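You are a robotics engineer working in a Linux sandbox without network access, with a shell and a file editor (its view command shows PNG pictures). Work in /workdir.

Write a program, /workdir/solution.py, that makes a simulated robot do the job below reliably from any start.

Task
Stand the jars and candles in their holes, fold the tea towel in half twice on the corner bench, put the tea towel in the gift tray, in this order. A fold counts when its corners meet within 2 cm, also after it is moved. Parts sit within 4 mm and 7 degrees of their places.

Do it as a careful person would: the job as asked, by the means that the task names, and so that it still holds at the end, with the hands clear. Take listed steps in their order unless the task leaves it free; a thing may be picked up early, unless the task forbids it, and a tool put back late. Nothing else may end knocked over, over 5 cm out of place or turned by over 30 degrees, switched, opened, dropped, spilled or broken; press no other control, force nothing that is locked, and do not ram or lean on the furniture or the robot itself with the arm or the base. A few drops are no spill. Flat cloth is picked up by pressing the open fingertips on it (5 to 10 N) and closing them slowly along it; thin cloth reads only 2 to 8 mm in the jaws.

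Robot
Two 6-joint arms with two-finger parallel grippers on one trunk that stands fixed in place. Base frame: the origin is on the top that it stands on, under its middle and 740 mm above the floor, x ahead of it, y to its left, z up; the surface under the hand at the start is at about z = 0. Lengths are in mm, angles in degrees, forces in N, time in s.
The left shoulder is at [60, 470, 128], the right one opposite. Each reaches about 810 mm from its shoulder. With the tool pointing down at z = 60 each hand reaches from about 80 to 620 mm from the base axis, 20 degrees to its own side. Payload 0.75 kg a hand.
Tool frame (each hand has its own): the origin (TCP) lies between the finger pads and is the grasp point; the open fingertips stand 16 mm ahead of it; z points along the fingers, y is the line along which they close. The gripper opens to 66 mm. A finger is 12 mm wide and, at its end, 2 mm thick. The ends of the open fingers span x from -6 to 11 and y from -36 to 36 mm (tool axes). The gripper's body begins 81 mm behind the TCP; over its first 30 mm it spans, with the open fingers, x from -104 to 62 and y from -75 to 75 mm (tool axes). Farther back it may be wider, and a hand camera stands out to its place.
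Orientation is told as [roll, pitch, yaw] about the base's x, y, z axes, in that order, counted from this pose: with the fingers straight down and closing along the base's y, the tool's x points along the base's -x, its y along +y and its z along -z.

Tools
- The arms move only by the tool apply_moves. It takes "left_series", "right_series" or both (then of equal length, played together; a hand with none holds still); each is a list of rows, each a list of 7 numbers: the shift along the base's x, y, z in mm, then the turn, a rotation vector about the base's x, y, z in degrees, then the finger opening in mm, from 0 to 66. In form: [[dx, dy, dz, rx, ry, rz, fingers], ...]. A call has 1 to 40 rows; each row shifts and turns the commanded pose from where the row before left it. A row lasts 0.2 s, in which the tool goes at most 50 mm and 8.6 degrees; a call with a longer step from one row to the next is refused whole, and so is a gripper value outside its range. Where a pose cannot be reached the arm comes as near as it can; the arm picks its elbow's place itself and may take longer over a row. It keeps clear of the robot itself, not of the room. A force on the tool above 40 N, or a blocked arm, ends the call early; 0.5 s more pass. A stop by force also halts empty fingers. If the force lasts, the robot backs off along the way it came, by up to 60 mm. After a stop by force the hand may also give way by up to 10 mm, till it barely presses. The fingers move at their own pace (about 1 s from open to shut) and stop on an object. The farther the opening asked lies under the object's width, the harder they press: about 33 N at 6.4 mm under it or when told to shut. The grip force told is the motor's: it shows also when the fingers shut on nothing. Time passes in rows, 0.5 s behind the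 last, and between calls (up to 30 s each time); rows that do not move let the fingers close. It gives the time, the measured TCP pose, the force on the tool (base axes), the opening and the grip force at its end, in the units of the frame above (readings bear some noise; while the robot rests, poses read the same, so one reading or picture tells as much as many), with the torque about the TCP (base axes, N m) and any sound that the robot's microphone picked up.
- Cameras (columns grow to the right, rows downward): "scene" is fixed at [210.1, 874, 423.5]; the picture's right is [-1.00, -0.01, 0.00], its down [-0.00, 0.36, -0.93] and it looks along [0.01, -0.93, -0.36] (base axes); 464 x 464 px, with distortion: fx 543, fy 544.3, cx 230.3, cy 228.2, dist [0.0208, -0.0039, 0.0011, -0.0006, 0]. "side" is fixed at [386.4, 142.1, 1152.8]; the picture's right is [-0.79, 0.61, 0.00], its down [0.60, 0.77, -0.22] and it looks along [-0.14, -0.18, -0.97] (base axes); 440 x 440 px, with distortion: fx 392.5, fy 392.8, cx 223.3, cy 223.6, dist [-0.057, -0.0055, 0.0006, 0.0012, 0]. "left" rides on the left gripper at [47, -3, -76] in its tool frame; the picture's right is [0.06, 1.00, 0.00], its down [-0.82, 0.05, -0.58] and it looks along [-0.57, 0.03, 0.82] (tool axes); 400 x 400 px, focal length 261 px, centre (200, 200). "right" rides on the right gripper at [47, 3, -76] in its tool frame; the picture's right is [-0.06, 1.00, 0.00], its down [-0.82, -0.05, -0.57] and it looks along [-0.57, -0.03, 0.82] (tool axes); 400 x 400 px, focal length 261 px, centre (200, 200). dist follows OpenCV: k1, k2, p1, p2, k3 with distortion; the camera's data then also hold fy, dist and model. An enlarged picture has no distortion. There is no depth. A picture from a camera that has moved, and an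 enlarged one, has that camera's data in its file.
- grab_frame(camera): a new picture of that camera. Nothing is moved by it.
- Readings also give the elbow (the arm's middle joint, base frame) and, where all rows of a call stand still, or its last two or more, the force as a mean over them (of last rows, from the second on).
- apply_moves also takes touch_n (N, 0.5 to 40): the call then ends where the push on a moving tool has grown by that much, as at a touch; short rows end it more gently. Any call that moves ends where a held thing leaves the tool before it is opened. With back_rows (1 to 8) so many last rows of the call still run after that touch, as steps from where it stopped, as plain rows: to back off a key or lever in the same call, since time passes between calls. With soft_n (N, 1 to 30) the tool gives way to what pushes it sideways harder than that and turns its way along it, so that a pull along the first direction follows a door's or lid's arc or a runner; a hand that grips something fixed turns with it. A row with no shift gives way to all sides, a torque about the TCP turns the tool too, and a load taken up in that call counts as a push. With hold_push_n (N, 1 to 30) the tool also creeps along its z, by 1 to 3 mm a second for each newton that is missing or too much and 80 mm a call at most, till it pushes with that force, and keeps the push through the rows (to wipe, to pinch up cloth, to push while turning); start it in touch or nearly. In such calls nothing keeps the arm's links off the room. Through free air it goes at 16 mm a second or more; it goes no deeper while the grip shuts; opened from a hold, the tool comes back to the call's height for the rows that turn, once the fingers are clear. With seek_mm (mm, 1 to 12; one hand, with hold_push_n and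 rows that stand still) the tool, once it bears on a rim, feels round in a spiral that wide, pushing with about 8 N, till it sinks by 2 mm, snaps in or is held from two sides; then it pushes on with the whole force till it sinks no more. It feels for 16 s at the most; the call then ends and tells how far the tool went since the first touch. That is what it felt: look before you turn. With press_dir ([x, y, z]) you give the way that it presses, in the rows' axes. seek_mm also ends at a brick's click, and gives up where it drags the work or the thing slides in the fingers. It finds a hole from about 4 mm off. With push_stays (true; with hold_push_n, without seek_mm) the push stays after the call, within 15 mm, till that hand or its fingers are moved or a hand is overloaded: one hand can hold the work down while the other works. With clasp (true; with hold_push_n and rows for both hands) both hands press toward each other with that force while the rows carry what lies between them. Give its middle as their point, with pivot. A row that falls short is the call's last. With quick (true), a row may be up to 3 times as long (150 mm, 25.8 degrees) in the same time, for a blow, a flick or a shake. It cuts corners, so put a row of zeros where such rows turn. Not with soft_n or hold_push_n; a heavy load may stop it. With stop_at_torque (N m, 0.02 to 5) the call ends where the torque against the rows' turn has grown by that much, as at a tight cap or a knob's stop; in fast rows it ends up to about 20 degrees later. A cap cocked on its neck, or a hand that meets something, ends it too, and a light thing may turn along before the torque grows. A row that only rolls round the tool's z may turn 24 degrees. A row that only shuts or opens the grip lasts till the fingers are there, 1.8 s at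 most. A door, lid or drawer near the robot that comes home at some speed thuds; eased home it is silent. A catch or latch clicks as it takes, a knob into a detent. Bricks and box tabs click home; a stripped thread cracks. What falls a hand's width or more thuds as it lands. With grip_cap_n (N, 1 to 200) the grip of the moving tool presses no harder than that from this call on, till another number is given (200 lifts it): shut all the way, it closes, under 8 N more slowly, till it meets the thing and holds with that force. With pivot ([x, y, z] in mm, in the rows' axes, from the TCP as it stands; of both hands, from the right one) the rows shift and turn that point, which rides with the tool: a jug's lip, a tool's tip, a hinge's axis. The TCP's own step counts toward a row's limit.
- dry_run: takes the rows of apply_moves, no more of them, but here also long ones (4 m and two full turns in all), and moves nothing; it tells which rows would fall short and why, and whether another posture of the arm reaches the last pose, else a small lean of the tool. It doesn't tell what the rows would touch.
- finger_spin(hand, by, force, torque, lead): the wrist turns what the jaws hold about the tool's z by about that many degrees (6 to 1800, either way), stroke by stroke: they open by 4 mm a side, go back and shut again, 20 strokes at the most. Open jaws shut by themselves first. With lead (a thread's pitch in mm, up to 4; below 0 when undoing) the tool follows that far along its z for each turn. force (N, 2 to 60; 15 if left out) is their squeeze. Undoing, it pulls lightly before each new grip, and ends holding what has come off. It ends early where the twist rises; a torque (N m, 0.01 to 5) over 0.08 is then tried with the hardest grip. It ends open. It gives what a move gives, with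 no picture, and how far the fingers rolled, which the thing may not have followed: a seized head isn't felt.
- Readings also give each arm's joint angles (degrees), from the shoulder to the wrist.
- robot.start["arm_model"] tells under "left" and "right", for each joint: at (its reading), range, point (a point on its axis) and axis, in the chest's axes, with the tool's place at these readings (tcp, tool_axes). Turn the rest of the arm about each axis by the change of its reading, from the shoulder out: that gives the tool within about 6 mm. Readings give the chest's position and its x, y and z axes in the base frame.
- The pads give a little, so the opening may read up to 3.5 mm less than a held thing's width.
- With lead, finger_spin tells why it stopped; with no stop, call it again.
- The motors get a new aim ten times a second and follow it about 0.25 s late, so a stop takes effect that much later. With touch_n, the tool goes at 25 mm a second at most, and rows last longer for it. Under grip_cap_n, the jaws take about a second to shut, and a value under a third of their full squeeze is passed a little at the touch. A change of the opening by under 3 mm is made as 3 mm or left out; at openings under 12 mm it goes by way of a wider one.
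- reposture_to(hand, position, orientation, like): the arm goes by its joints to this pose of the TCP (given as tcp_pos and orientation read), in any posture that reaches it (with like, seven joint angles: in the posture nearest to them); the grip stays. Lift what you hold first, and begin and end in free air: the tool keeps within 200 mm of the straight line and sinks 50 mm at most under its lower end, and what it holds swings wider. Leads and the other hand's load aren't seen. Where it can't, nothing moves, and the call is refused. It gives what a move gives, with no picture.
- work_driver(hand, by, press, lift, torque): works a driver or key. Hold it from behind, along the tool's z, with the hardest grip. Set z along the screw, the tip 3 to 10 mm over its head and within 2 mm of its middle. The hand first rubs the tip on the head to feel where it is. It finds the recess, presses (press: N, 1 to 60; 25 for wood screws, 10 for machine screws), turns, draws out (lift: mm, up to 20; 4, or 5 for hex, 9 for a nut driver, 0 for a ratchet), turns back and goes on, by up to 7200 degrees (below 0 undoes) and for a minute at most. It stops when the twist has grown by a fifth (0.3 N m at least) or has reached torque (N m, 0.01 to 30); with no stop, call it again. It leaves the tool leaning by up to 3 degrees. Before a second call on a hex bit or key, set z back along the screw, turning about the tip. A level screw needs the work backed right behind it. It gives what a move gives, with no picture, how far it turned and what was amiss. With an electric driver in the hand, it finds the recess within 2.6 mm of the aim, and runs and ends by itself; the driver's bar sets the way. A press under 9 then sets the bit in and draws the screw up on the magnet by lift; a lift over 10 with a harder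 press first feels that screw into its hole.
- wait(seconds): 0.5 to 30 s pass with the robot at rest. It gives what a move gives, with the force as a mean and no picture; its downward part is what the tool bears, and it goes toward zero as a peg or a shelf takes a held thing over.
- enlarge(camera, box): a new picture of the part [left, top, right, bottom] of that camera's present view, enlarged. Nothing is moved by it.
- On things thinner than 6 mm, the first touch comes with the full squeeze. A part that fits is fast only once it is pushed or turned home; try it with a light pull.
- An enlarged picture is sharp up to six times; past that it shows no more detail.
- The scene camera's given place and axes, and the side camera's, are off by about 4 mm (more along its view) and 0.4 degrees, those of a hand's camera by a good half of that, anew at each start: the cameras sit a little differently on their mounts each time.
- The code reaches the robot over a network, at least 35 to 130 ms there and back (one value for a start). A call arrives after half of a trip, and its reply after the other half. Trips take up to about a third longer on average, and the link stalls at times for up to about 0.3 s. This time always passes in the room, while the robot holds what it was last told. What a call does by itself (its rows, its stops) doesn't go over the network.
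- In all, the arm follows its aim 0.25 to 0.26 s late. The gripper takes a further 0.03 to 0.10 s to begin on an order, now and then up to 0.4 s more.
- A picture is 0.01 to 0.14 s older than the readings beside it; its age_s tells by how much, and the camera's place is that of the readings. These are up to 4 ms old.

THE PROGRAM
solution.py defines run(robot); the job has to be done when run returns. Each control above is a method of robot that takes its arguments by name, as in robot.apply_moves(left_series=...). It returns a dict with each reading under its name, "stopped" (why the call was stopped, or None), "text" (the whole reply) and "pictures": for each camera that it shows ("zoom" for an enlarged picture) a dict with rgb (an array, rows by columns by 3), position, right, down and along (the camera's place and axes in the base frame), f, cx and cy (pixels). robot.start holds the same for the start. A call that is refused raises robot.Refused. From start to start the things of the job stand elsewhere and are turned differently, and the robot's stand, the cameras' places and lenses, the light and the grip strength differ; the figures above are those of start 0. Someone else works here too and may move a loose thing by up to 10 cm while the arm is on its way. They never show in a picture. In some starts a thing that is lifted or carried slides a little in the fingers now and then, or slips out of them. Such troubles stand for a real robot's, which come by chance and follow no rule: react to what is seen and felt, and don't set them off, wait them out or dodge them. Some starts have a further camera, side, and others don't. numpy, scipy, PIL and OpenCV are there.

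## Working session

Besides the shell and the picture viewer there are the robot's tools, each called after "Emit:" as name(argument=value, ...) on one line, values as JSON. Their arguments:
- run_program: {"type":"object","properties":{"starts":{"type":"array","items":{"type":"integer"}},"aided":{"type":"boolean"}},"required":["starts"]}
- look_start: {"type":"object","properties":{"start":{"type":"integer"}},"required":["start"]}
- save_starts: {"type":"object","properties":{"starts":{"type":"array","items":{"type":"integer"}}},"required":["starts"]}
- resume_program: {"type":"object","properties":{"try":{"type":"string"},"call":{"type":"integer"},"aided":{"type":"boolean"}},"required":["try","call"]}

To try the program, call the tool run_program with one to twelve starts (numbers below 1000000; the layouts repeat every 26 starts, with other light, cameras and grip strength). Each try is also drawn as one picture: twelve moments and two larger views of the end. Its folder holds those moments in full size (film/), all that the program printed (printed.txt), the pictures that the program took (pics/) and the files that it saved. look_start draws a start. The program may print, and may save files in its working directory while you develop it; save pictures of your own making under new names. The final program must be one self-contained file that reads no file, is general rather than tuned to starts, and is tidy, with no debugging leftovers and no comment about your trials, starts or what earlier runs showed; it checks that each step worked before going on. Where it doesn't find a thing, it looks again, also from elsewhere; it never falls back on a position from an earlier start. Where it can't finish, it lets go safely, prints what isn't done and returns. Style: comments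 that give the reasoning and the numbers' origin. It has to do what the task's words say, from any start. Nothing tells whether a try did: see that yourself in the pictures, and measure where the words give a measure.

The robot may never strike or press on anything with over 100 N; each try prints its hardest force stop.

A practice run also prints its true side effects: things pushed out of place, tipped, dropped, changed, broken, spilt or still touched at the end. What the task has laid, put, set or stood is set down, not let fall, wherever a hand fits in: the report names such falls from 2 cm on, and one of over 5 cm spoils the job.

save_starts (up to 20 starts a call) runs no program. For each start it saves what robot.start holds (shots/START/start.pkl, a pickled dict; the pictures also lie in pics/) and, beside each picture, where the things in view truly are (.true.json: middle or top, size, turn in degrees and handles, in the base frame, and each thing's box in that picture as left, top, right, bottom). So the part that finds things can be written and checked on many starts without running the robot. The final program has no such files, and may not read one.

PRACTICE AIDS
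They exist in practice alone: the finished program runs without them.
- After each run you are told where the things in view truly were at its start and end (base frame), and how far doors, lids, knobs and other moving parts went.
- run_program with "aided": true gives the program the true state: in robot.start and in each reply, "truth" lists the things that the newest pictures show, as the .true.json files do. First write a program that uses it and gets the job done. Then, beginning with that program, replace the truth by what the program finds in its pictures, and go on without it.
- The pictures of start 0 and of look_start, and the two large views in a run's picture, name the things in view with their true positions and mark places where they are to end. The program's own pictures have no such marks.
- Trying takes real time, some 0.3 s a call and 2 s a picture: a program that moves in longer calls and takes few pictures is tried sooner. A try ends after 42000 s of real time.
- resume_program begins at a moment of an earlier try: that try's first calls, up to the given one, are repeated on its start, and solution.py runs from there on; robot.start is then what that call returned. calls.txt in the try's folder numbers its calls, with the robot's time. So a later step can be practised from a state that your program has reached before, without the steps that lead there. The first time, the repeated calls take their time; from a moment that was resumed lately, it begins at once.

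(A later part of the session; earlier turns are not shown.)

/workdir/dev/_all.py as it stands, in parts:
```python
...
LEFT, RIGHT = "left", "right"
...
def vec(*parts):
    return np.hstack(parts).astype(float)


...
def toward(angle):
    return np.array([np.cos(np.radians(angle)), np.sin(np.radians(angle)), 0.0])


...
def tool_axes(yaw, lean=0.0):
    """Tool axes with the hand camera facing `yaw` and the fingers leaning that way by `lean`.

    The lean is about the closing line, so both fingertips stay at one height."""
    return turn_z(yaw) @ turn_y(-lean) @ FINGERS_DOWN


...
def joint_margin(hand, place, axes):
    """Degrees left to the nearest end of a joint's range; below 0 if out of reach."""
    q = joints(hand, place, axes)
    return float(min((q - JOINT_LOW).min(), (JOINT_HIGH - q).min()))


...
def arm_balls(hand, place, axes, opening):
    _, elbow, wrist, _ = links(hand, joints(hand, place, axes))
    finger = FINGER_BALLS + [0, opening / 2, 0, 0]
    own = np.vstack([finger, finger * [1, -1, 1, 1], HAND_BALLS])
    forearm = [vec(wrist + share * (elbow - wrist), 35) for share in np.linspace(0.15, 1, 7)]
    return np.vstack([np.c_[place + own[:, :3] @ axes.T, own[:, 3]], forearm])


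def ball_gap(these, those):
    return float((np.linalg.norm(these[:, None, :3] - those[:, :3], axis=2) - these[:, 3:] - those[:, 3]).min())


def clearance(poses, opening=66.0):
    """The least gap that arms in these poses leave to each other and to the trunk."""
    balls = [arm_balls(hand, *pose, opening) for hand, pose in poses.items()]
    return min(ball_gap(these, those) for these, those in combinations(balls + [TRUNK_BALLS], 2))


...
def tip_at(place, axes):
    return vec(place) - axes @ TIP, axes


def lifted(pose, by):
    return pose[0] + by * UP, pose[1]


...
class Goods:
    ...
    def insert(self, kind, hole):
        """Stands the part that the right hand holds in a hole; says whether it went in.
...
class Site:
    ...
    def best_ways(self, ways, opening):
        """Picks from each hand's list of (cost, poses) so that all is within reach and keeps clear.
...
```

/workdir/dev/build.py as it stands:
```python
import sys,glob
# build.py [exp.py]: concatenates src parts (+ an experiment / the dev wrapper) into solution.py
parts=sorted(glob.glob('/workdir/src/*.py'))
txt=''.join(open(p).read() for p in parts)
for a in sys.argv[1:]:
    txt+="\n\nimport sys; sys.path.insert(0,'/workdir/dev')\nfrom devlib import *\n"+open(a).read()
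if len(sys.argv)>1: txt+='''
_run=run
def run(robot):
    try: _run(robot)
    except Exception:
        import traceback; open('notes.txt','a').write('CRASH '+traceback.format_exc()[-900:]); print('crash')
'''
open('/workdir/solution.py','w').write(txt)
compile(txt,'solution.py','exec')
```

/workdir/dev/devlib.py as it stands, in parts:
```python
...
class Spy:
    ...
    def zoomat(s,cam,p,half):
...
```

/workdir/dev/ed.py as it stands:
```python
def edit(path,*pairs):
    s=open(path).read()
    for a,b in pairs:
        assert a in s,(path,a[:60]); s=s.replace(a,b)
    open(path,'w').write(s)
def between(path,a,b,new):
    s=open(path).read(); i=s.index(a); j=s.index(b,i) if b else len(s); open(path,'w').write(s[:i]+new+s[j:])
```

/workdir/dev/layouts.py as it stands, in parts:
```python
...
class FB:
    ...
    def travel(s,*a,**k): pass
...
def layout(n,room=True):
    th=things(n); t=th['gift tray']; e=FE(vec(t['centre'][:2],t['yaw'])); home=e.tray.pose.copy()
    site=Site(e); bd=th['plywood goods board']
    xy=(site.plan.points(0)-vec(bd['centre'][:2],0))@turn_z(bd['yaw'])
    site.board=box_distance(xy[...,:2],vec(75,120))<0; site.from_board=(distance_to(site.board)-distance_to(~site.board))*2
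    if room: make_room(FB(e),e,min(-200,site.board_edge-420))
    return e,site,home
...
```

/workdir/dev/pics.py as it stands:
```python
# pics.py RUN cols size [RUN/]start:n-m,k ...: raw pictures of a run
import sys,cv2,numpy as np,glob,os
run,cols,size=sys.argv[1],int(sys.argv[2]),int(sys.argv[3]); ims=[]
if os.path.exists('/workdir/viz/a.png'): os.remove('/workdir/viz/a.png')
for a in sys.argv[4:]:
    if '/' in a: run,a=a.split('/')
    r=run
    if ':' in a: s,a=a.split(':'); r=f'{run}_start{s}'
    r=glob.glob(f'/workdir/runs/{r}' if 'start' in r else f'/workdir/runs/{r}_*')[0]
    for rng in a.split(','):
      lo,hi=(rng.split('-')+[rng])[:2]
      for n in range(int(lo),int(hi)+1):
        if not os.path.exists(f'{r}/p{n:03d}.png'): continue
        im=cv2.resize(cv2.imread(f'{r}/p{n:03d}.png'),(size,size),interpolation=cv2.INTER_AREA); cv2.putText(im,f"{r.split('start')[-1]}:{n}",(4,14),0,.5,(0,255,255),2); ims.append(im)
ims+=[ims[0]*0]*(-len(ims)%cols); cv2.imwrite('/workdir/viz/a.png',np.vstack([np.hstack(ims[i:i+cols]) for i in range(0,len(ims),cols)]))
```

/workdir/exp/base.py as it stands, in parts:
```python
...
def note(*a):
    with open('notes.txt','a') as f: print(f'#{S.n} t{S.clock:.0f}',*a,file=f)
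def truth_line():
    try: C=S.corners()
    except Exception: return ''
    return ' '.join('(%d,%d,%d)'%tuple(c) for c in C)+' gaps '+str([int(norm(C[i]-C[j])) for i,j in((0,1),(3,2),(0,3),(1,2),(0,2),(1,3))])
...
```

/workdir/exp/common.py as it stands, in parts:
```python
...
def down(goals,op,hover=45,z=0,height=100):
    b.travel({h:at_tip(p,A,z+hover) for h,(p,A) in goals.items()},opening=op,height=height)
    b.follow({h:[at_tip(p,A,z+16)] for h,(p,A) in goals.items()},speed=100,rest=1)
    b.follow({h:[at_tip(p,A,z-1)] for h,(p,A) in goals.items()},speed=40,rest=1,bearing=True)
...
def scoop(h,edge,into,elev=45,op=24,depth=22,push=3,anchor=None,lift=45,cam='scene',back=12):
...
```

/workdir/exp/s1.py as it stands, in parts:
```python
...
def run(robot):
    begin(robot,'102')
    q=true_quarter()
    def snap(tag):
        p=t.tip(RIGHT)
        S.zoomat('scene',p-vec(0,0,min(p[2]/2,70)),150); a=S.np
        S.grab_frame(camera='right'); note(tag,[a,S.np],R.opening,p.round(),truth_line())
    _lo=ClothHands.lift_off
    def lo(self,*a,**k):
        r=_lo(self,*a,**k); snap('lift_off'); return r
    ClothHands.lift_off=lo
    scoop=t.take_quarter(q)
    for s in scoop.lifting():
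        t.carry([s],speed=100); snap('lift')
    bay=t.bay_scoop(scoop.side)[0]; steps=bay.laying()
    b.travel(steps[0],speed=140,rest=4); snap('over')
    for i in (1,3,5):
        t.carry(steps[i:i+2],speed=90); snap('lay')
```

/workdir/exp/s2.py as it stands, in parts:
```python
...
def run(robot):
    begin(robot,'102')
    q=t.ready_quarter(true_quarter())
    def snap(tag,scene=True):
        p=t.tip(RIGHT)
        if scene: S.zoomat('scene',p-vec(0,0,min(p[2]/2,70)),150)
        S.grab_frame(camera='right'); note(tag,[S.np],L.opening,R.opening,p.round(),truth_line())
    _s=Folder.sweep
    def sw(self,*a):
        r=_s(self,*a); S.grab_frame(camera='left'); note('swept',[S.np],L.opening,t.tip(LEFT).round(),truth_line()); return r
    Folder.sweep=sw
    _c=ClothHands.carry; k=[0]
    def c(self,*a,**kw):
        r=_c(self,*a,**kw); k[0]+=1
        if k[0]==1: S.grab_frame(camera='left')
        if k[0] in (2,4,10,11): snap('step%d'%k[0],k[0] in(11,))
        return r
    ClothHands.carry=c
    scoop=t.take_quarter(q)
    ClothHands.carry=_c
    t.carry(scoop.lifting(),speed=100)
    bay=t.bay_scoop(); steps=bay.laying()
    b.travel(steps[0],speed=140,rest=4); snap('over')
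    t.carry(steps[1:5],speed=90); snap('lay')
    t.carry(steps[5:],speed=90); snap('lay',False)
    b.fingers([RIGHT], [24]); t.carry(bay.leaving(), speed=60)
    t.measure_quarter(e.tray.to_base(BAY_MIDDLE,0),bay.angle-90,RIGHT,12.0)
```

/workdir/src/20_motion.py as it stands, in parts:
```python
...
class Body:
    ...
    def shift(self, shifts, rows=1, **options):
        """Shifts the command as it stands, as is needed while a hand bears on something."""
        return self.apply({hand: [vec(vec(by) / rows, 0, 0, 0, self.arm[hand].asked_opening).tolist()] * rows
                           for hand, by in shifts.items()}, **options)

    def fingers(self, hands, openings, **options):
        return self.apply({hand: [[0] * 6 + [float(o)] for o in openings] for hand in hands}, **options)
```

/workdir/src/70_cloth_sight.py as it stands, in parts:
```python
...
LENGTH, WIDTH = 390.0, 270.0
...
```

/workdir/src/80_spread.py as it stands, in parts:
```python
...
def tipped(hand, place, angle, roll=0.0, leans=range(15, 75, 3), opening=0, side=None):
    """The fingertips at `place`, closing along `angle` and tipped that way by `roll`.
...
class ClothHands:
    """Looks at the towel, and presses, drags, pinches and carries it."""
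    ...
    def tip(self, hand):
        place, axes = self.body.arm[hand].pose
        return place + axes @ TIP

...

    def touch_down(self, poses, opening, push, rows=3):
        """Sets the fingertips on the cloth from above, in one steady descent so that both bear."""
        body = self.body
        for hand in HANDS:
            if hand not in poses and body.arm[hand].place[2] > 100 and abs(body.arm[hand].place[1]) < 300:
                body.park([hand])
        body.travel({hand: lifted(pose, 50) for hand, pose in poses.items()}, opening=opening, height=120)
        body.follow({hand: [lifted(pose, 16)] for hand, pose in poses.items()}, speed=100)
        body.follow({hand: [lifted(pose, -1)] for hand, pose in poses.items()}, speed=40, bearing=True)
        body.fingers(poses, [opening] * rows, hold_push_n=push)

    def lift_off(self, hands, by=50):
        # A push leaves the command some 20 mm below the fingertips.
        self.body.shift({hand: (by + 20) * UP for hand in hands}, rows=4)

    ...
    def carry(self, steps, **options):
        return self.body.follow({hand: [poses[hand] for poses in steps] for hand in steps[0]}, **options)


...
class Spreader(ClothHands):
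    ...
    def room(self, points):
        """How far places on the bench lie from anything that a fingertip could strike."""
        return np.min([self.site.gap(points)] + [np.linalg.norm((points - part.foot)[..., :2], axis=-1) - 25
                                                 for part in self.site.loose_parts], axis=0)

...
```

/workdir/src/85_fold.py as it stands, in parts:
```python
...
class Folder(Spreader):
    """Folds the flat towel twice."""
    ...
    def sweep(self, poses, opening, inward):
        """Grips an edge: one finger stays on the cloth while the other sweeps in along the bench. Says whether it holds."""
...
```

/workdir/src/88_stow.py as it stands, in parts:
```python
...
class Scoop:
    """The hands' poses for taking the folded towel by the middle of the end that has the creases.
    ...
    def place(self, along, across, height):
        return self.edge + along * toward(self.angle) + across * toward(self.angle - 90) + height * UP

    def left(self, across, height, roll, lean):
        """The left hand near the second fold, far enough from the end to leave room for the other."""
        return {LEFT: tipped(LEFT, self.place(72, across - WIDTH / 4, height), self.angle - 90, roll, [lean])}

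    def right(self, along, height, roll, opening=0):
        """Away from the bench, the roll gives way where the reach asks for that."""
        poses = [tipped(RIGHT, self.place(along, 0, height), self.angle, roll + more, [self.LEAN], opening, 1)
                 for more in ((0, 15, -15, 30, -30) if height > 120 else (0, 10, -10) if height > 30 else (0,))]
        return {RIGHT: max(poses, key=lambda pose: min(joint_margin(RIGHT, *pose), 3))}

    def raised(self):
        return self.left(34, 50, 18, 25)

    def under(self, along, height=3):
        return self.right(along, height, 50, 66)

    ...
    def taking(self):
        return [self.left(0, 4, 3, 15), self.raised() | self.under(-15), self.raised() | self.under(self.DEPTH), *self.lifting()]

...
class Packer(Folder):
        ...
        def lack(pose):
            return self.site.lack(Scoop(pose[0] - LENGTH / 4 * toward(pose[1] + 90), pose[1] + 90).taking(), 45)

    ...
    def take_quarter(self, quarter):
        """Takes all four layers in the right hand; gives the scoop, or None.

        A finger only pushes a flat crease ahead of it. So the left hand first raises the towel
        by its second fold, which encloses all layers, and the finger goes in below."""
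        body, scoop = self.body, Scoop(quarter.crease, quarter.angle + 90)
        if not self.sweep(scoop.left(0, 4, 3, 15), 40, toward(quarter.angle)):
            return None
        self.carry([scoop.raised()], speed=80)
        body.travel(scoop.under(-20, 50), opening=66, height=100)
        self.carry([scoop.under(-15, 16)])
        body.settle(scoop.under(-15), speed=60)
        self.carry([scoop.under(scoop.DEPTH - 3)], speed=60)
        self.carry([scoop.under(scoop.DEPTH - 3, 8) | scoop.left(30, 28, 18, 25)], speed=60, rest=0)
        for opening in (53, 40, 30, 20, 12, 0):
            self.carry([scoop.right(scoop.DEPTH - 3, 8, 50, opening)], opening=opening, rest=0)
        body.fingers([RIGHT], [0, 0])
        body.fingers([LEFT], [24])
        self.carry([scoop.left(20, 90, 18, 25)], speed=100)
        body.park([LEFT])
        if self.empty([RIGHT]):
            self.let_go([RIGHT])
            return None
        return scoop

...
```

View /workdir/viz/a.png

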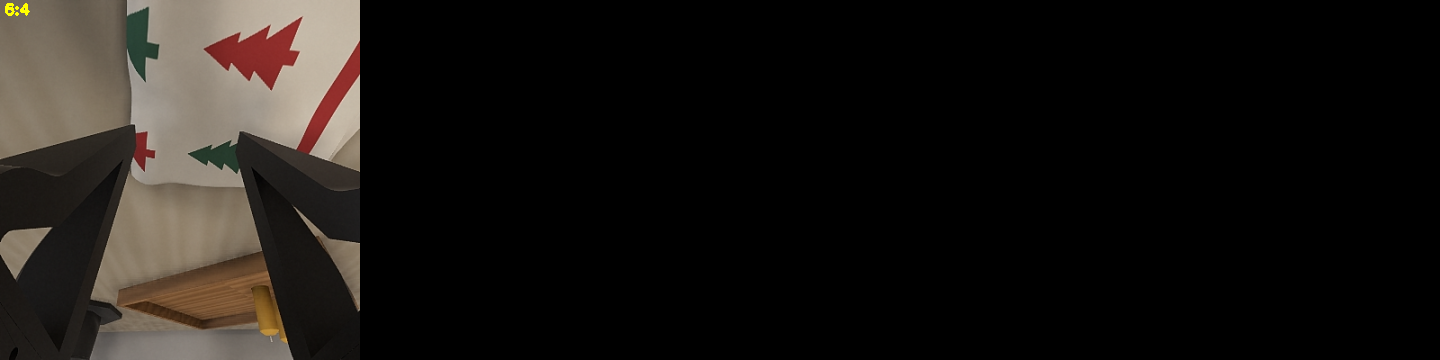

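```bash
cd /workdir && for r in 104 105 106; do sed -n '/^#14 /,/^#17 /p' runs/${r}_start6/log.txt | cut -c1-170; echo; done; python3 dev/pics.py 104 2 800 6:6,10
```

```text
#14 t=656.6 apply left_s=4 l [316.9, -17.8, 20.5] [9.4, -14.0, -102.9] F[-1.4, 4.3, 12.1] o48.3 g0.8
#15 t=657.8 apply left_s=3 hold_p=6 l [316.7, -17.7, 20.5] [9.3, -14.1, -102.9] F[2.6, -2.4, 9.8] o47.9 g0.0
#16 t=661.0 apply left_s=10 hold_p=6 l [337.9, -23.3, 19.7] [9.3, -14.6, -102.8] F[-4.3, 4.4, 6.3] o2.7 g4.7
#17 t=662.5 apply left_s=4 l [346.7, -21.3, 62.3] [21.9, -22.3, -109.5] F[3.2, -5.5, -0.7] o2.4 g4.2

#14 t=656.5 apply left_s=4 l [312.4, -16.0, 24.4] [17.5, -13.7, -105.0] F[-3.1, 5.2, 15.6] o47.9 g0.6
#15 t=657.7 apply left_s=3 hold_p=6 l [312.1, -15.9, 24.4] [17.5, -13.8, -105.0] F[1.7, -5.4, 9.6] o47.3 g0.0
#16 t=660.3 apply left_s=10 hold_p=6 l [334.7, -19.3, 20.1] [17.7, -13.9, -105.0] F[-3.5, 4.5, 4.3] o3.1 g5.3
#17 pic 4 {'camera': 'left'} 

#14 t=656.2 apply left_s=4 l [313.0, -20.7, 20.3] [5.1, -14.6, -101.4] F[-0.8, -0.9, 7.6] o39.8 g0.0
#15 t=657.4 apply left_s=3 hold_p=6 l [312.9, -20.7, 20.1] [5.1, -14.6, -101.4] F[-1.0, -1.0, 7.9] o39.8 g0.1
#16 t=659.6 apply left_s=8 hold_p=6 l [329.1, -24.7, 20.8] [4.9, -14.7, -101.6] F[-5.8, 5.7, 7.8] o0.0 g25.8
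#17 t=661.0 apply left_s=1 l [337.9, -22.9, 21.6] [5.4, -15.2, -100.9] F[2.3, 0.1, 11.0] o43.5 g0.1
```

View /workdir/viz/a.png

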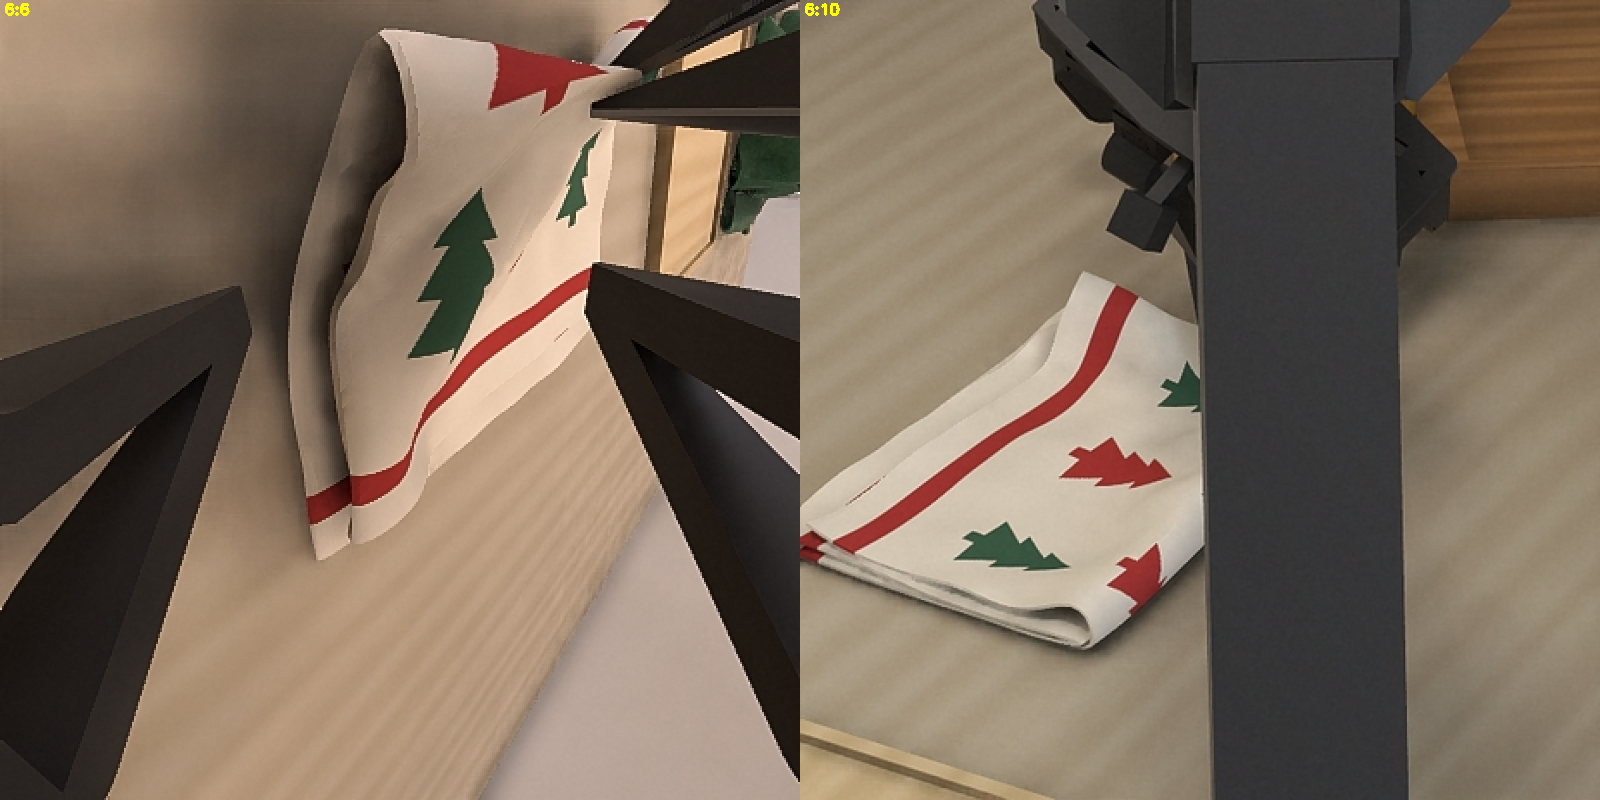

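```bash
cd /workdir && python3 - <<'E'
import sys; sys.path.insert(0,'/workdir/dev')
from ed import *
p='/workdir/src/88_stow.py'
between(p,"    def left(self","    def right(self",'''    def left(self, depth, height):
        """The left hand with its lower finger that deep under the second fold."""
        return {LEFT: tipped(LEFT, self.place(65, depth - WIDTH / 4, height), self.angle - 90, 58, [20], 66)}

    def anchors(self):
        """Ways for the right hand to hold the towel down meanwhile."""
        return [(0.1 * lean, [tip_at(self.place(60, 25, 7), tool_axes(self.angle + yaw, lean))])
                for yaw in range(-30, 121, 30) for lean in (15, 25, 35)]

''')
edit(p,("return self.left(34, 50, 18, 25)","return self.left(32, 36)"),
("[self.left(0, 4, 3, 15), self.raised()","[self.left(-20, 0), self.raised()"))
between(p,"        if not self.sweep(scoop.left","        body.travel(scoop.under(-20, 50)",'''        ways = {LEFT: [(0, [scoop.left(25, 3)[LEFT]])], RIGHT: scoop.anchors()}
        self.touch_down({RIGHT: self.site.best_ways(ways, 30)[0][RIGHT][0]}, 0, 5)
        pressing = dict(hold_push_n=3, press_dir=[0, 0, -1])
        body.travel(scoop.left(-20, 50), opening=66, height=100)
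        self.carry([scoop.left(-20, 12)], speed=100)
        self.carry([scoop.left(-20, -1)], speed=40, bearing=True)
        body.fingers([LEFT], [66, 66], **pressing)
        body.shift({LEFT: 48 * toward(quarter.angle)}, rows=8, **pressing)
        self.lift_off([RIGHT], 60)
        self.carry([scoop.raised()], speed=60)
''')
edit(p,("scoop.left(30, 28, 18, 25)","scoop.left(28, 18)"),
("""        body.fingers([LEFT], [24])
        self.carry([scoop.left(20, 90, 18, 25)], speed=100)
""","""        self.carry([scoop.left(-15, 22), scoop.left(-20, 80)], speed=80)
"""))
between('/workdir/exp/s2.py',"    _s=Folder.sweep","    scoop=t.take","""    _lo=ClothHands.lift_off
    def lo(self,*a):
        S.grab_frame(camera='left'); S.zoomat('scene',t.tip(LEFT),130); note('under',[S.np],t.tip(LEFT).round(),truth_line()); return _lo(self,*a)
    ClothHands.lift_off=lo
    _c=ClothHands.carry; k=[0]
    def c(self,*a,**kw):
        r=_c(self,*a,**kw); k[0]+=1
        if k[0] in (2,3): S.grab_frame(camera='left')
        if k[0] in (4,6,12,13): snap('step%d'%k[0],k[0] in(13,))
        return r
    ClothHands.carry=c
""")
E
python3 dev/build.py exp/base.py exp/s2.py; cat > dev/t82.py <<'E'
from layouts import *
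e,site,home=layout(6)
for m,a in (((407,7),-9),((390,50),-6),((410,-4),-11),((396,56),0),((350,50),0),((370,100),15),((330,60),-20)):
    sc=Scoop(vec(m,0)-LENGTH/4*toward(a+90),a+90)
    print(m,a,[int(site.lack([p],66)) for p in sc.taking()],[int(clearance(p,66)) for p in sc.taking()[1:3]+[sc.under(22,8)|sc.left(28,18)]],[int(joint_margin(h,*p[h])) for p in sc.taking() for h in p],int(site.room(LEFT,sc.left(-20,0)[LEFT],66)),site.best_ways({LEFT: [(0, [sc.left(25, 3)[LEFT]])], RIGHT: sc.anchors()},30)[1])
E
cd dev; python3 t82.py
```

```text
(407, 7) -9 [0, 1, 7, 0, 0, 0, 0] [34, 0, 0] [24, 18, 33, 18, 31, 33, 34, 33, 29] 6 0
(390, 50) -6 [0, 0, 7, 0, 0, 0, 0] [34, 0, 0] [28, 21, 33, 21, 31, 33, 29, 20, 13] 6 0
(410, -4) -11 [0, 8, 7, 0, 0, 0, 0] [34, 0, 0] [22, 16, 32, 16, 30, 32, 36, 35, 33] 6 0
(396, 56) 0 [0, 0, 7, 0, 0, 0, 0] [34, 0, 0] [32, 26, 32, 26, 28, 28, 23, 30, 30] 6 0
(350, 50) 0 [0, 0, 7, 0, 0, 0, 0] [34, 0, 0] [32, 31, 35, 31, 34, 35, 32, 30, 23] 6 0Traceback (most recent call last):
  File "/workdir/dev/t82.py", line 5, in <module>
    print(m,a,[int(site.lack([p],66)) for p in sc.taking()],[int(clearance(p,66)) for p in sc.taking()[1:3]+[sc.under(22,8)|sc.left(28,18)]],[int(joint_margin(h,*p[h])) for p in sc.taking() for h in p],int(site.room(LEFT,sc.left(-20,0)[LEFT],66)),site.best_ways({LEFT: [(0, [sc.left(25, 3)[LEFT]])], RIGHT: sc.anchors()},30)[1])
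                                                                                                                                                                                                                                                       ~~~~~~~~~~~~~~^^^^^^^^^^^^^^^^^^^^^^^^^^^^^^^^^^^^^^^^^^^^^^^^^^^^^^^^^^^^^^^
  File "/workdir/solution.py", line 2794, in bw
    if r[1]>0.5: note('SHORT',list(a[0]),'%.0f'%r[1],[(int(joint_margin(h,*p[0])),int(min(self.room(h,q,a[1]) for q in p))) for h,p in r[0].items()])
                 ~~~~^^^^^^^^^^^^^^^^^^^^^^^^^^^^^^^^^^^^^^^^^^^^^^^^^^^^^^^^^^^^^^^^^^^^^^^^^^^^^^^^^^^^^^^^^^^^^^^^^^^^^^^^^^^^^^^^^^^^^^^^^^^^^^^^
  File "/workdir/solution.py", line 2749, in note
    with open('notes.txt','a') as f: print(f'#{S.n} t{S.clock:.0f}',*a,file=f)
                                               ^
NameError: name 'S' is not defined
```

```bash
cd /workdir && python3 - <<'E'
import sys; sys.path.insert(0,'/workdir/dev')
from ed import *
p='/workdir/src/88_stow.py'
edit(p,("def left(self, depth, height):","def left(self, depth, height, opening=66):"),("58, [20], 66)","58, [20], opening)"),("self.place(65, depth","self.place(70, depth"),
("self.left(32, 36)","self.left(32, 36, 30)"),("[scoop.raised()], speed=60)","[scoop.raised()], speed=60, opening=30)"),("scoop.left(28, 18)","scoop.left(28, 18, 30)"),
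("[scoop.left(-15, 22), scoop.left(-20, 80)]","[scoop.left(-15, 22, 30), scoop.left(-20, 80, 30)]"))
E
python3 dev/build.py exp/base.py exp/s2.py; sed -i 's/,(370,100),15),((330,60),-20))/)/; s/,((370,100),15),((330,60),-20))/)/; s/int(clearance(p,66))/int(ball_gap(arm_balls(LEFT,*p[LEFT],30),arm_balls(RIGHT,*p[RIGHT],66)))/; s/sc.left(28,18)/sc.left(28,18,30)/' dev/t82.py; cd dev; python3 t82.py
```

```text
(407, 7) -9 [0, 1, 2, 0, 0, 0, 0] [39, 10, 18] [24, 19, 33, 19, 31, 33, 34, 33, 29] 6 0
(390, 50) -6 [0, 0, 2, 0, 0, 0, 0] [39, 10, 18] [28, 23, 33, 23, 31, 33, 29, 20, 13] 6 0
(410, -4) -11 [0, 8, 2, 0, 0, 0, 0] [39, 10, 18] [22, 17, 32, 17, 30, 32, 36, 35, 33] 6 0
(396, 56) 0 [0, 0, 2, 0, 0, 0, 0] [39, 10, 18] [31, 27, 32, 27, 28, 28, 23, 30, 30] 6 0
(350, 50) 0 [0, 0, 2, 0, 0, 0, 0] [39, 10, 18] [32, 32, 35, 32, 34, 35, 32, 30, 23] 6 0
```

Emit:
resume_program(try="102_start6", call=374, aided=true)

```text
start 6: the program ran to its end; ended at 717 s after 60 calls; force stops 0; side effects: none; picture: runs/107_start6/film.png
truly, at the start (base frame, mm): gift tray middle [379.0, -396.0, 12.0], turned -59.0 degrees; jam jar middle [305.0, 254.0, 33.0], turned 93.0 degrees; jam jar middle [442.0, 213.0, 33.0], turned 79.0 degrees; jam jar middle [467.0, 306.0, 33.0], turned -73.0 degrees; beeswax candle middle [336.0, 207.0, 41.0], turned -10.0 degrees; beeswax candle middle [387.0, 246.0, 41.0], turned 18.0 degrees; beeswax candle middle [513.0, 203.0, 35.0], turned -1.0 degrees; tea towel middle [399.0, -33.0, 23.0], its own corners [[426.0, 79.0, 2.0], [348.0, -48.0, 1.0], [391.0, -160.0, 1.0], [483.0, 32.0, 1.0]], 22% lying open; corner bench top [350.0, -72.0, 0.0], turned -90.0 degrees; gift tray top [331.0, -425.0, 6.0], turned -59.0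 degrees; plywood goods board middle [380.0, 262.0, 5.0], turned -90.0 degrees; green t-shirt middle [429.0, 460.0, 35.0], its own corners (two of the hem, then the upper outer ends) [[331.0, 438.0, 2.0], [421.0, 425.0, 1.0], [500.0, 389.0, 1.0], [394.0, 558.0, 1.0]], the middle of its top edge [526.0, 499.0, 8.0], 22% lying open
truly, at the end (base frame, mm): gift tray middle [398.0, -382.0, 12.0], turned -59.0 degrees; jam jar middle [464.0, -255.0, 33.0], turned 9.0 degrees; jam jar middle [541.0, -383.0, 33.0], turned -67.0 degrees; jam jar middle [502.0, -319.0, 33.0], turned 131.0 degrees; beeswax candle middle [451.0, -350.0, 41.0], turned -136.0 degrees; beeswax candle middle [490.0, -414.0, 41.0], turned -97.0 degrees; beeswax candle middle [413.0, -286.0, 41.0], turned -97.0 degrees; tea towel middle [422.0, -451.0, 28.0], its own corners [[351.0, -555.0, 28.0], [356.0, -555.0, 33.0], [500.0, -392.0, 80.0], [499.0, -396.0, 79.0]], 27% lying open; corner bench top [350.0, -72.0, 0.0], turned -90.0 degrees; gift tray top [349.0, -411.0, 6.0], turned -59.0 degrees; plywood goods board middle [380.0, 261.0, 5.0], turned -90.0 degrees; green t-shirt middle [429.0, 460.0, 35.0], its own corners (two of the hem, then the upper outer ends) [[331.0, 438.0, 2.0], [421.0, 425.0, 1.0], [500.0, 389.0, 1.0], [394.0, 558.0, 1.0]], the middle of its top edge [526.0, 499.0, 8.0], 22% lying open
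```

```bash
cd /workdir && cat runs/107_start6/notes.txt | cut -c1-200; python3 dev/pics.py 107 5 360 6:4-24
```

```text
#3 t631 QUARTER [2] ('(408,7,0)', -9, 141, 199, np.float64(0.94)) (487,83,3) (483,84,12) (488,83,1) (486,85,2) gaps [9, 3, 2, 12, 2, 10]
#11 t646 QUARTER [3] ('(390,7,0)', -7, 141, 201, np.float64(0.95)) (467,89,3) (462,88,10) (468,88,1) (466,91,2) gaps [8, 3, 2, 10, 2, 9]
#25 t669 under [7] [361. -16.  32.] (468,91,3) (463,91,10) (469,91,1) (467,93,2) gaps [8, 3, 2, 10, 2, 9]
#31 t678 step4 [9] 29.9 66.0 [379. -82.  42.] (469,90,3) (463,89,10) (470,90,1) (468,92,2) gaps [9, 3, 2, 11, 2, 9]
#35 t682 step6 [10] 29.9 66.0 [383. -47.  30.] (470,95,4) (464,94,10) (471,94,1) (469,97,2) gaps [8, 3, 3, 11, 3, 9]
#40 t688 STOP stopped in row 1 (right hand): the held thing left the tool; the commanded pose is now the
#42 t689 step12 [11] 29.9 2.4 [379. -66.  10.] (470,94,3) (464,91,10) (471,94,1) (469,96,2) gaps [9, 3, 2, 11, 2, 10]
#46 t692 step13 [13] 29.9 2.4 [379. -66.  10.] (470,93,3) (464,91,10) (471,94,1) (469,96,2) gaps [9, 3, 3, 11, 2, 10]
#47 t696 take_quarter Quarter -> Scoop open 29.9 2.4
#51 t706 over [15] 29.9 2.0 [ 442. -553.  254.] (395,-605,80) (413,-611,81) (501,-386,53) (497,-390,55) gaps [19, 6, 239, 243, 244, 237]
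#54 t708 lay [17] 29.9 2.0 [ 380. -457.  152.] (368,-563,4) (378,-568,7) (494,-379,79) (493,-383,78) gaps [11, 4, 231, 233, 235, 229]
#56 t710 lay [18] 29.9 2.0 [ 355. -415.  116.] (349,-551,25) (354,-552,30) (497,-381,77) (496,-384,76) gaps [7, 3, 228, 227, 231, 224]
#60 t717 QUARTER [19] ('(446,-440,0)', 193, 240, 202, np.float64(0.62)) (351,-555,28) (356,-555,33) (500,-392,80) (499,-396,79) gaps [7, 4, 223, 222, 226, 218]
```

View /workdir/viz/a.png

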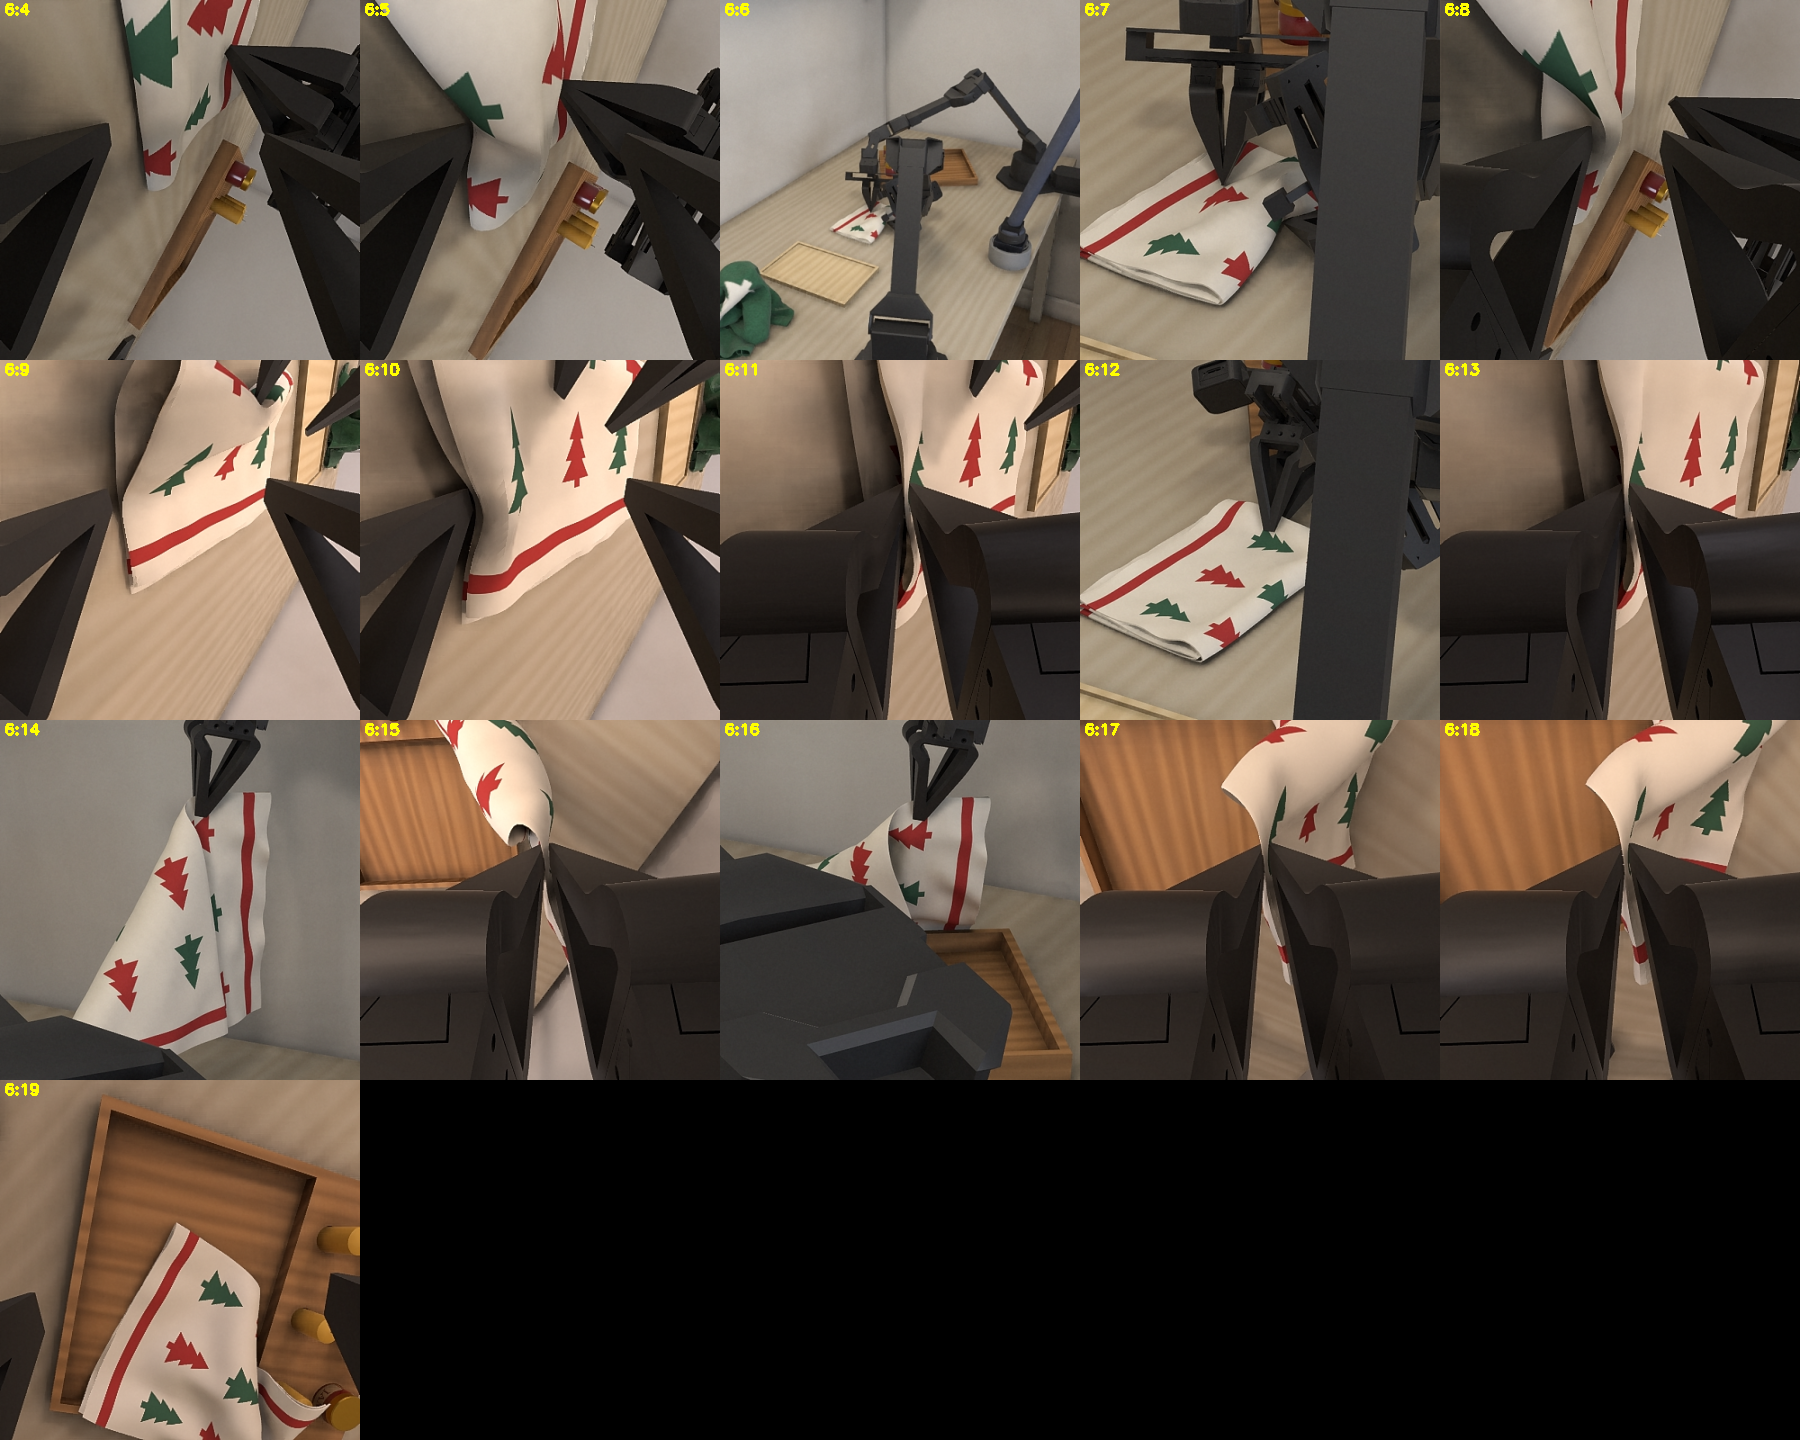

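```bash
cd /workdir
python3 - <<'E'
import sys; sys.path.insert(0,'/workdir/dev')
from ed import *
p='/workdir/src/88_stow.py'
between(p,"    def left(self","    def right(self",'''    def left(self, depth, height, roll=18, lean=25):
        """The left hand at the second fold, far enough from the end to leave room for the other."""
        return {LEFT: tipped(LEFT, self.place(72, depth - WIDTH / 4, height), self.angle - 90, roll, [lean])}

    def at_fold(self):
        return self.left(0, 5, 12, 15)

    def anchors(self):
        """Ways for the right hand to hold the towel down meanwhile."""
        return [(0.1 * lean, [tip_at(self.place(72, 30, 7), tool_axes(self.angle + yaw, lean))])
                for yaw in range(-30, 121, 30) for lean in (15, 25, 35, 45)]

''')
edit(p,("return self.left(32, 36, 30)","return self.left(34, 50)"),("[self.left(-20, 0), self.raised()","[self.at_fold(), self.raised()"))
between(p,"        ways = {LEFT: [(0, [scoop.left(25","        body.travel(scoop.under(-20, 50)",'''        ways = {LEFT: [(0, [scoop.left(24, 5, 12, 15)[LEFT]])], RIGHT: scoop.anchors()}
        self.touch_down({RIGHT: self.site.best_ways(ways, 10)[0][RIGHT][0]}, 0, 5)
        swept = self.sweep(scoop.at_fold(), 48, toward(quarter.angle))
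        self.lift_off([RIGHT], 60)
        if not swept:
            return None
        self.carry([scoop.raised()], speed=80)
''')
edit(p,("scoop.left(28, 18, 30)","scoop.left(30, 28)"),
("""        self.carry([scoop.left(-15, 22, 30), scoop.left(-20, 80, 30)], speed=80)
""","""        body.fingers([LEFT], [24])
        self.carry([scoop.left(20, 90)], speed=100)
"""))
edit('/workdir/exp/s2.py',("if k[0] in (2,3): S","if k[0] in (1,): S"),("(4,6,12,13)","(2,4,10,11)"),("in(13,)","in(11,)"))
E
python3 dev/build.py exp/base.py exp/s2.py; cat > dev/t82.py <<'E'
from layouts import *
s.note=lambda *a:None
e,site,home=layout(6)
for m,a in (((407,7),-9),((390,50),-6),((410,-4),-11),((396,56),0),((350,50),0)):
    sc=Scoop(vec(m,0)-LENGTH/4*toward(a+90),a+90)
    p,short=site.best_ways({LEFT: [(0, [sc.left(24,5,12,15)[LEFT]])], RIGHT: sc.anchors()},10)
    print(m,a,[int(site.lack([p],45)) for p in sc.taking()],short,p[RIGHT][0][1][:,2].round(2),int(ball_gap(arm_balls(LEFT,*sc.at_fold()[LEFT],48),arm_balls(RIGHT,*p[RIGHT][0],0))),int(clearance({RIGHT:lifted(p[RIGHT][0],60)}|sc.raised(),0)))
E
cd dev; python3 t82.py
```

```text
(407, 7) -9 [0, 1, 0, 0, 0, 0, 0] 0 [-0.2  0.7 -0.7] 22 24
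(390, 50) -6 [0, 0, 0, 0, 0, 0, 0] 0 [-0.3  0.7 -0.7] 22 24
(410, -4) -11 [0, 8, 0, 0, 0, 0, 0] 0 [-0.2  0.7 -0.7] 22 24
(396, 56) 0 [0, 0, 0, 0, 0, 0, 0] 0 [-0.3  0.6 -0.7] 22 24
(350, 50) 0 [0, 0, 0, 0, 0, 0, 0] 0 [-0.3  0.6 -0.7] 22 24
```

```bash
cd /workdir && python3 - <<'E'
import sys; sys.path.insert(0,'/workdir/dev')
from ed import *
edit('/workdir/src/80_spread.py',("def touch_down(self, poses, opening, push, rows=3):","def touch_down(self, poses, opening, push, rows=3, **options):"),
("body.fingers(poses, [opening] * rows, hold_push_n=push)","body.fingers(poses, [opening] * rows, hold_push_n=push, **options)"))
edit('/workdir/src/88_stow.py',("[RIGHT][0]}, 0, 5)","[RIGHT][0]}, 0, 5, press_dir=[0, 0, -1])"))
E
python3 dev/build.py exp/base.py exp/s2.py
```

```text
(no output)
```

Emit:
resume_program(try="102_start6", call=374, aided=true)

```text
start 6: the program ran to its end; ended at 716 s after 60 calls; force stops 0; side effects: none; picture: runs/108_start6/film.png
truly, at the start (base frame, mm): gift tray middle [379.0, -396.0, 12.0], turned -59.0 degrees; jam jar middle [305.0, 254.0, 33.0], turned 93.0 degrees; jam jar middle [442.0, 213.0, 33.0], turned 79.0 degrees; jam jar middle [467.0, 306.0, 33.0], turned -73.0 degrees; beeswax candle middle [336.0, 207.0, 41.0], turned -10.0 degrees; beeswax candle middle [387.0, 246.0, 41.0], turned 18.0 degrees; beeswax candle middle [513.0, 203.0, 35.0], turned -1.0 degrees; tea towel middle [399.0, -33.0, 23.0], its own corners [[426.0, 79.0, 2.0], [348.0, -48.0, 1.0], [391.0, -160.0, 1.0], [483.0, 32.0, 1.0]], 22% lying open; corner bench top [350.0, -72.0, 0.0], turned -90.0 degrees; gift tray top [331.0, -425.0, 6.0], turned -59.0 degrees; plywood goods board middle [380.0, 262.0, 5.0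], turned -90.0 degrees; green t-shirt middle [429.0, 460.0, 35.0], its own corners (two of the hem, then the upper outer ends) [[331.0, 438.0, 2.0], [421.0, 425.0, 1.0], [500.0, 389.0, 1.0], [394.0, 558.0, 1.0]], the middle of its top edge [526.0, 499.0, 8.0], 22% lying open
truly, at the end (base frame, mm): gift tray middle [398.0, -382.0, 12.0], turned -59.0 degrees; jam jar middle [464.0, -255.0, 33.0], turned 9.0 degrees; jam jar middle [541.0, -383.0, 33.0], turned -67.0 degrees; jam jar middle [502.0, -319.0, 33.0], turned 131.0 degrees; beeswax candle middle [451.0, -350.0, 41.0], turned -136.0 degrees; beeswax candle middle [490.0, -414.0, 41.0], turned -99.0 degrees; beeswax candle middle [413.0, -286.0, 41.0], turned -97.0 degrees; tea towel middle [407.0, -476.0, 22.0], its own corners [[345.0, -546.0, 7.0], [327.0, -550.0, 30.0], [455.0, -516.0, 1.0], [456.0, -509.0, 1.0]], 27% lying open; corner bench top [350.0, -72.0, 0.0], turned -90.0 degrees; gift tray top [349.0, -411.0, 6.0], turned -59.0 degrees; plywood goods board middle [380.0, 261.0, 5.0], turned -90.0 degrees; green t-shirt middle [429.0, 460.0, 35.0], its own corners (two of the hem, then the upper outer ends) [[331.0, 438.0, 2.0], [421.0, 425.0, 1.0], [500.0, 389.0, 1.0], [394.0, 558.0, 1.0]], the middle of its top edge [526.0, 499.0, 8.0], 22% lying open
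```

```bash
cd /workdir && cat runs/108_start6/notes.txt | cut -c1-200; python3 dev/pics.py 108 4 360 6:4,6-8,12,14,18,19
```

```text
#3 t631 QUARTER [2] ('(407,7,0)', -9, 141, 199, np.float64(0.94)) (487,83,3) (483,84,12) (488,83,1) (486,85,2) gaps [9, 3, 2, 12, 2, 10]
#11 t648 QUARTER [3] ('(389,5,0)', -6, 141, 201, np.float64(0.95)) (467,86,3) (461,87,10) (467,86,1) (466,88,2) gaps [9, 2, 2, 10, 2, 9]
#24 t669 under [6] [340. -16.   7.] (466,89,3) (459,90,10) (466,88,1) (464,90,2) gaps [9, 3, 2, 11, 2, 9]
#26 t673 STOP stopped in row 4 (left hand): the held thing left the tool; the commanded pose is now the 
#30 t678 step2 [8] 0.7 66.0 [379. -84.  44.] (466,89,4) (459,90,10) (467,89,1) (465,91,2) gaps [9, 3, 3, 12, 3, 10]
#34 t681 step4 [9] 0.7 66.0 [382. -48.  32.] (466,90,4) (459,90,10) (467,89,1) (465,92,2) gaps [9, 3, 3, 12, 3, 10]
#41 t688 step10 [10] 0.7 4.8 [378. -69.   9.] (466,89,4) (459,88,10) (467,89,1) (465,91,2) gaps [9, 3, 3, 12, 3, 10]
#46 t692 step11 [12] 23.8 4.8 [378. -70.   8.] (466,89,4) (459,88,10) (467,89,1) (465,91,2) gaps [9, 3, 3, 12, 3, 10]
#47 t696 take_quarter Quarter -> Scoop open 23.8 4.4
#51 t705 over [14] 23.8 3.7 [ 439. -551.  253.] (388,-577,76) (415,-600,84) (464,-511,1) (465,-508,1) gaps [36, 3, 127, 131, 125, 133]
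#54 t708 lay [16] 23.8 3.7 [ 381. -456.  155.] (343,-537,7) (339,-571,25) (460,-515,1) (456,-509,1) gaps [38, 7, 116, 135, 119, 134]
#56 t710 lay [17] 23.8 3.7 [ 356. -414.  118.] (344,-538,7) (327,-557,28) (460,-516,1) (456,-509,1) gaps [33, 8, 115, 141, 118, 140]
#60 t716 QUARTER [18] ('(372,-464,0)', 195, 126, 200, np.float64(0.71)) (345,-546,7) (327,-550,30) (455,-516,1) (456,-509,1) gaps [29, 7, 117, 135, 114, 138]
```

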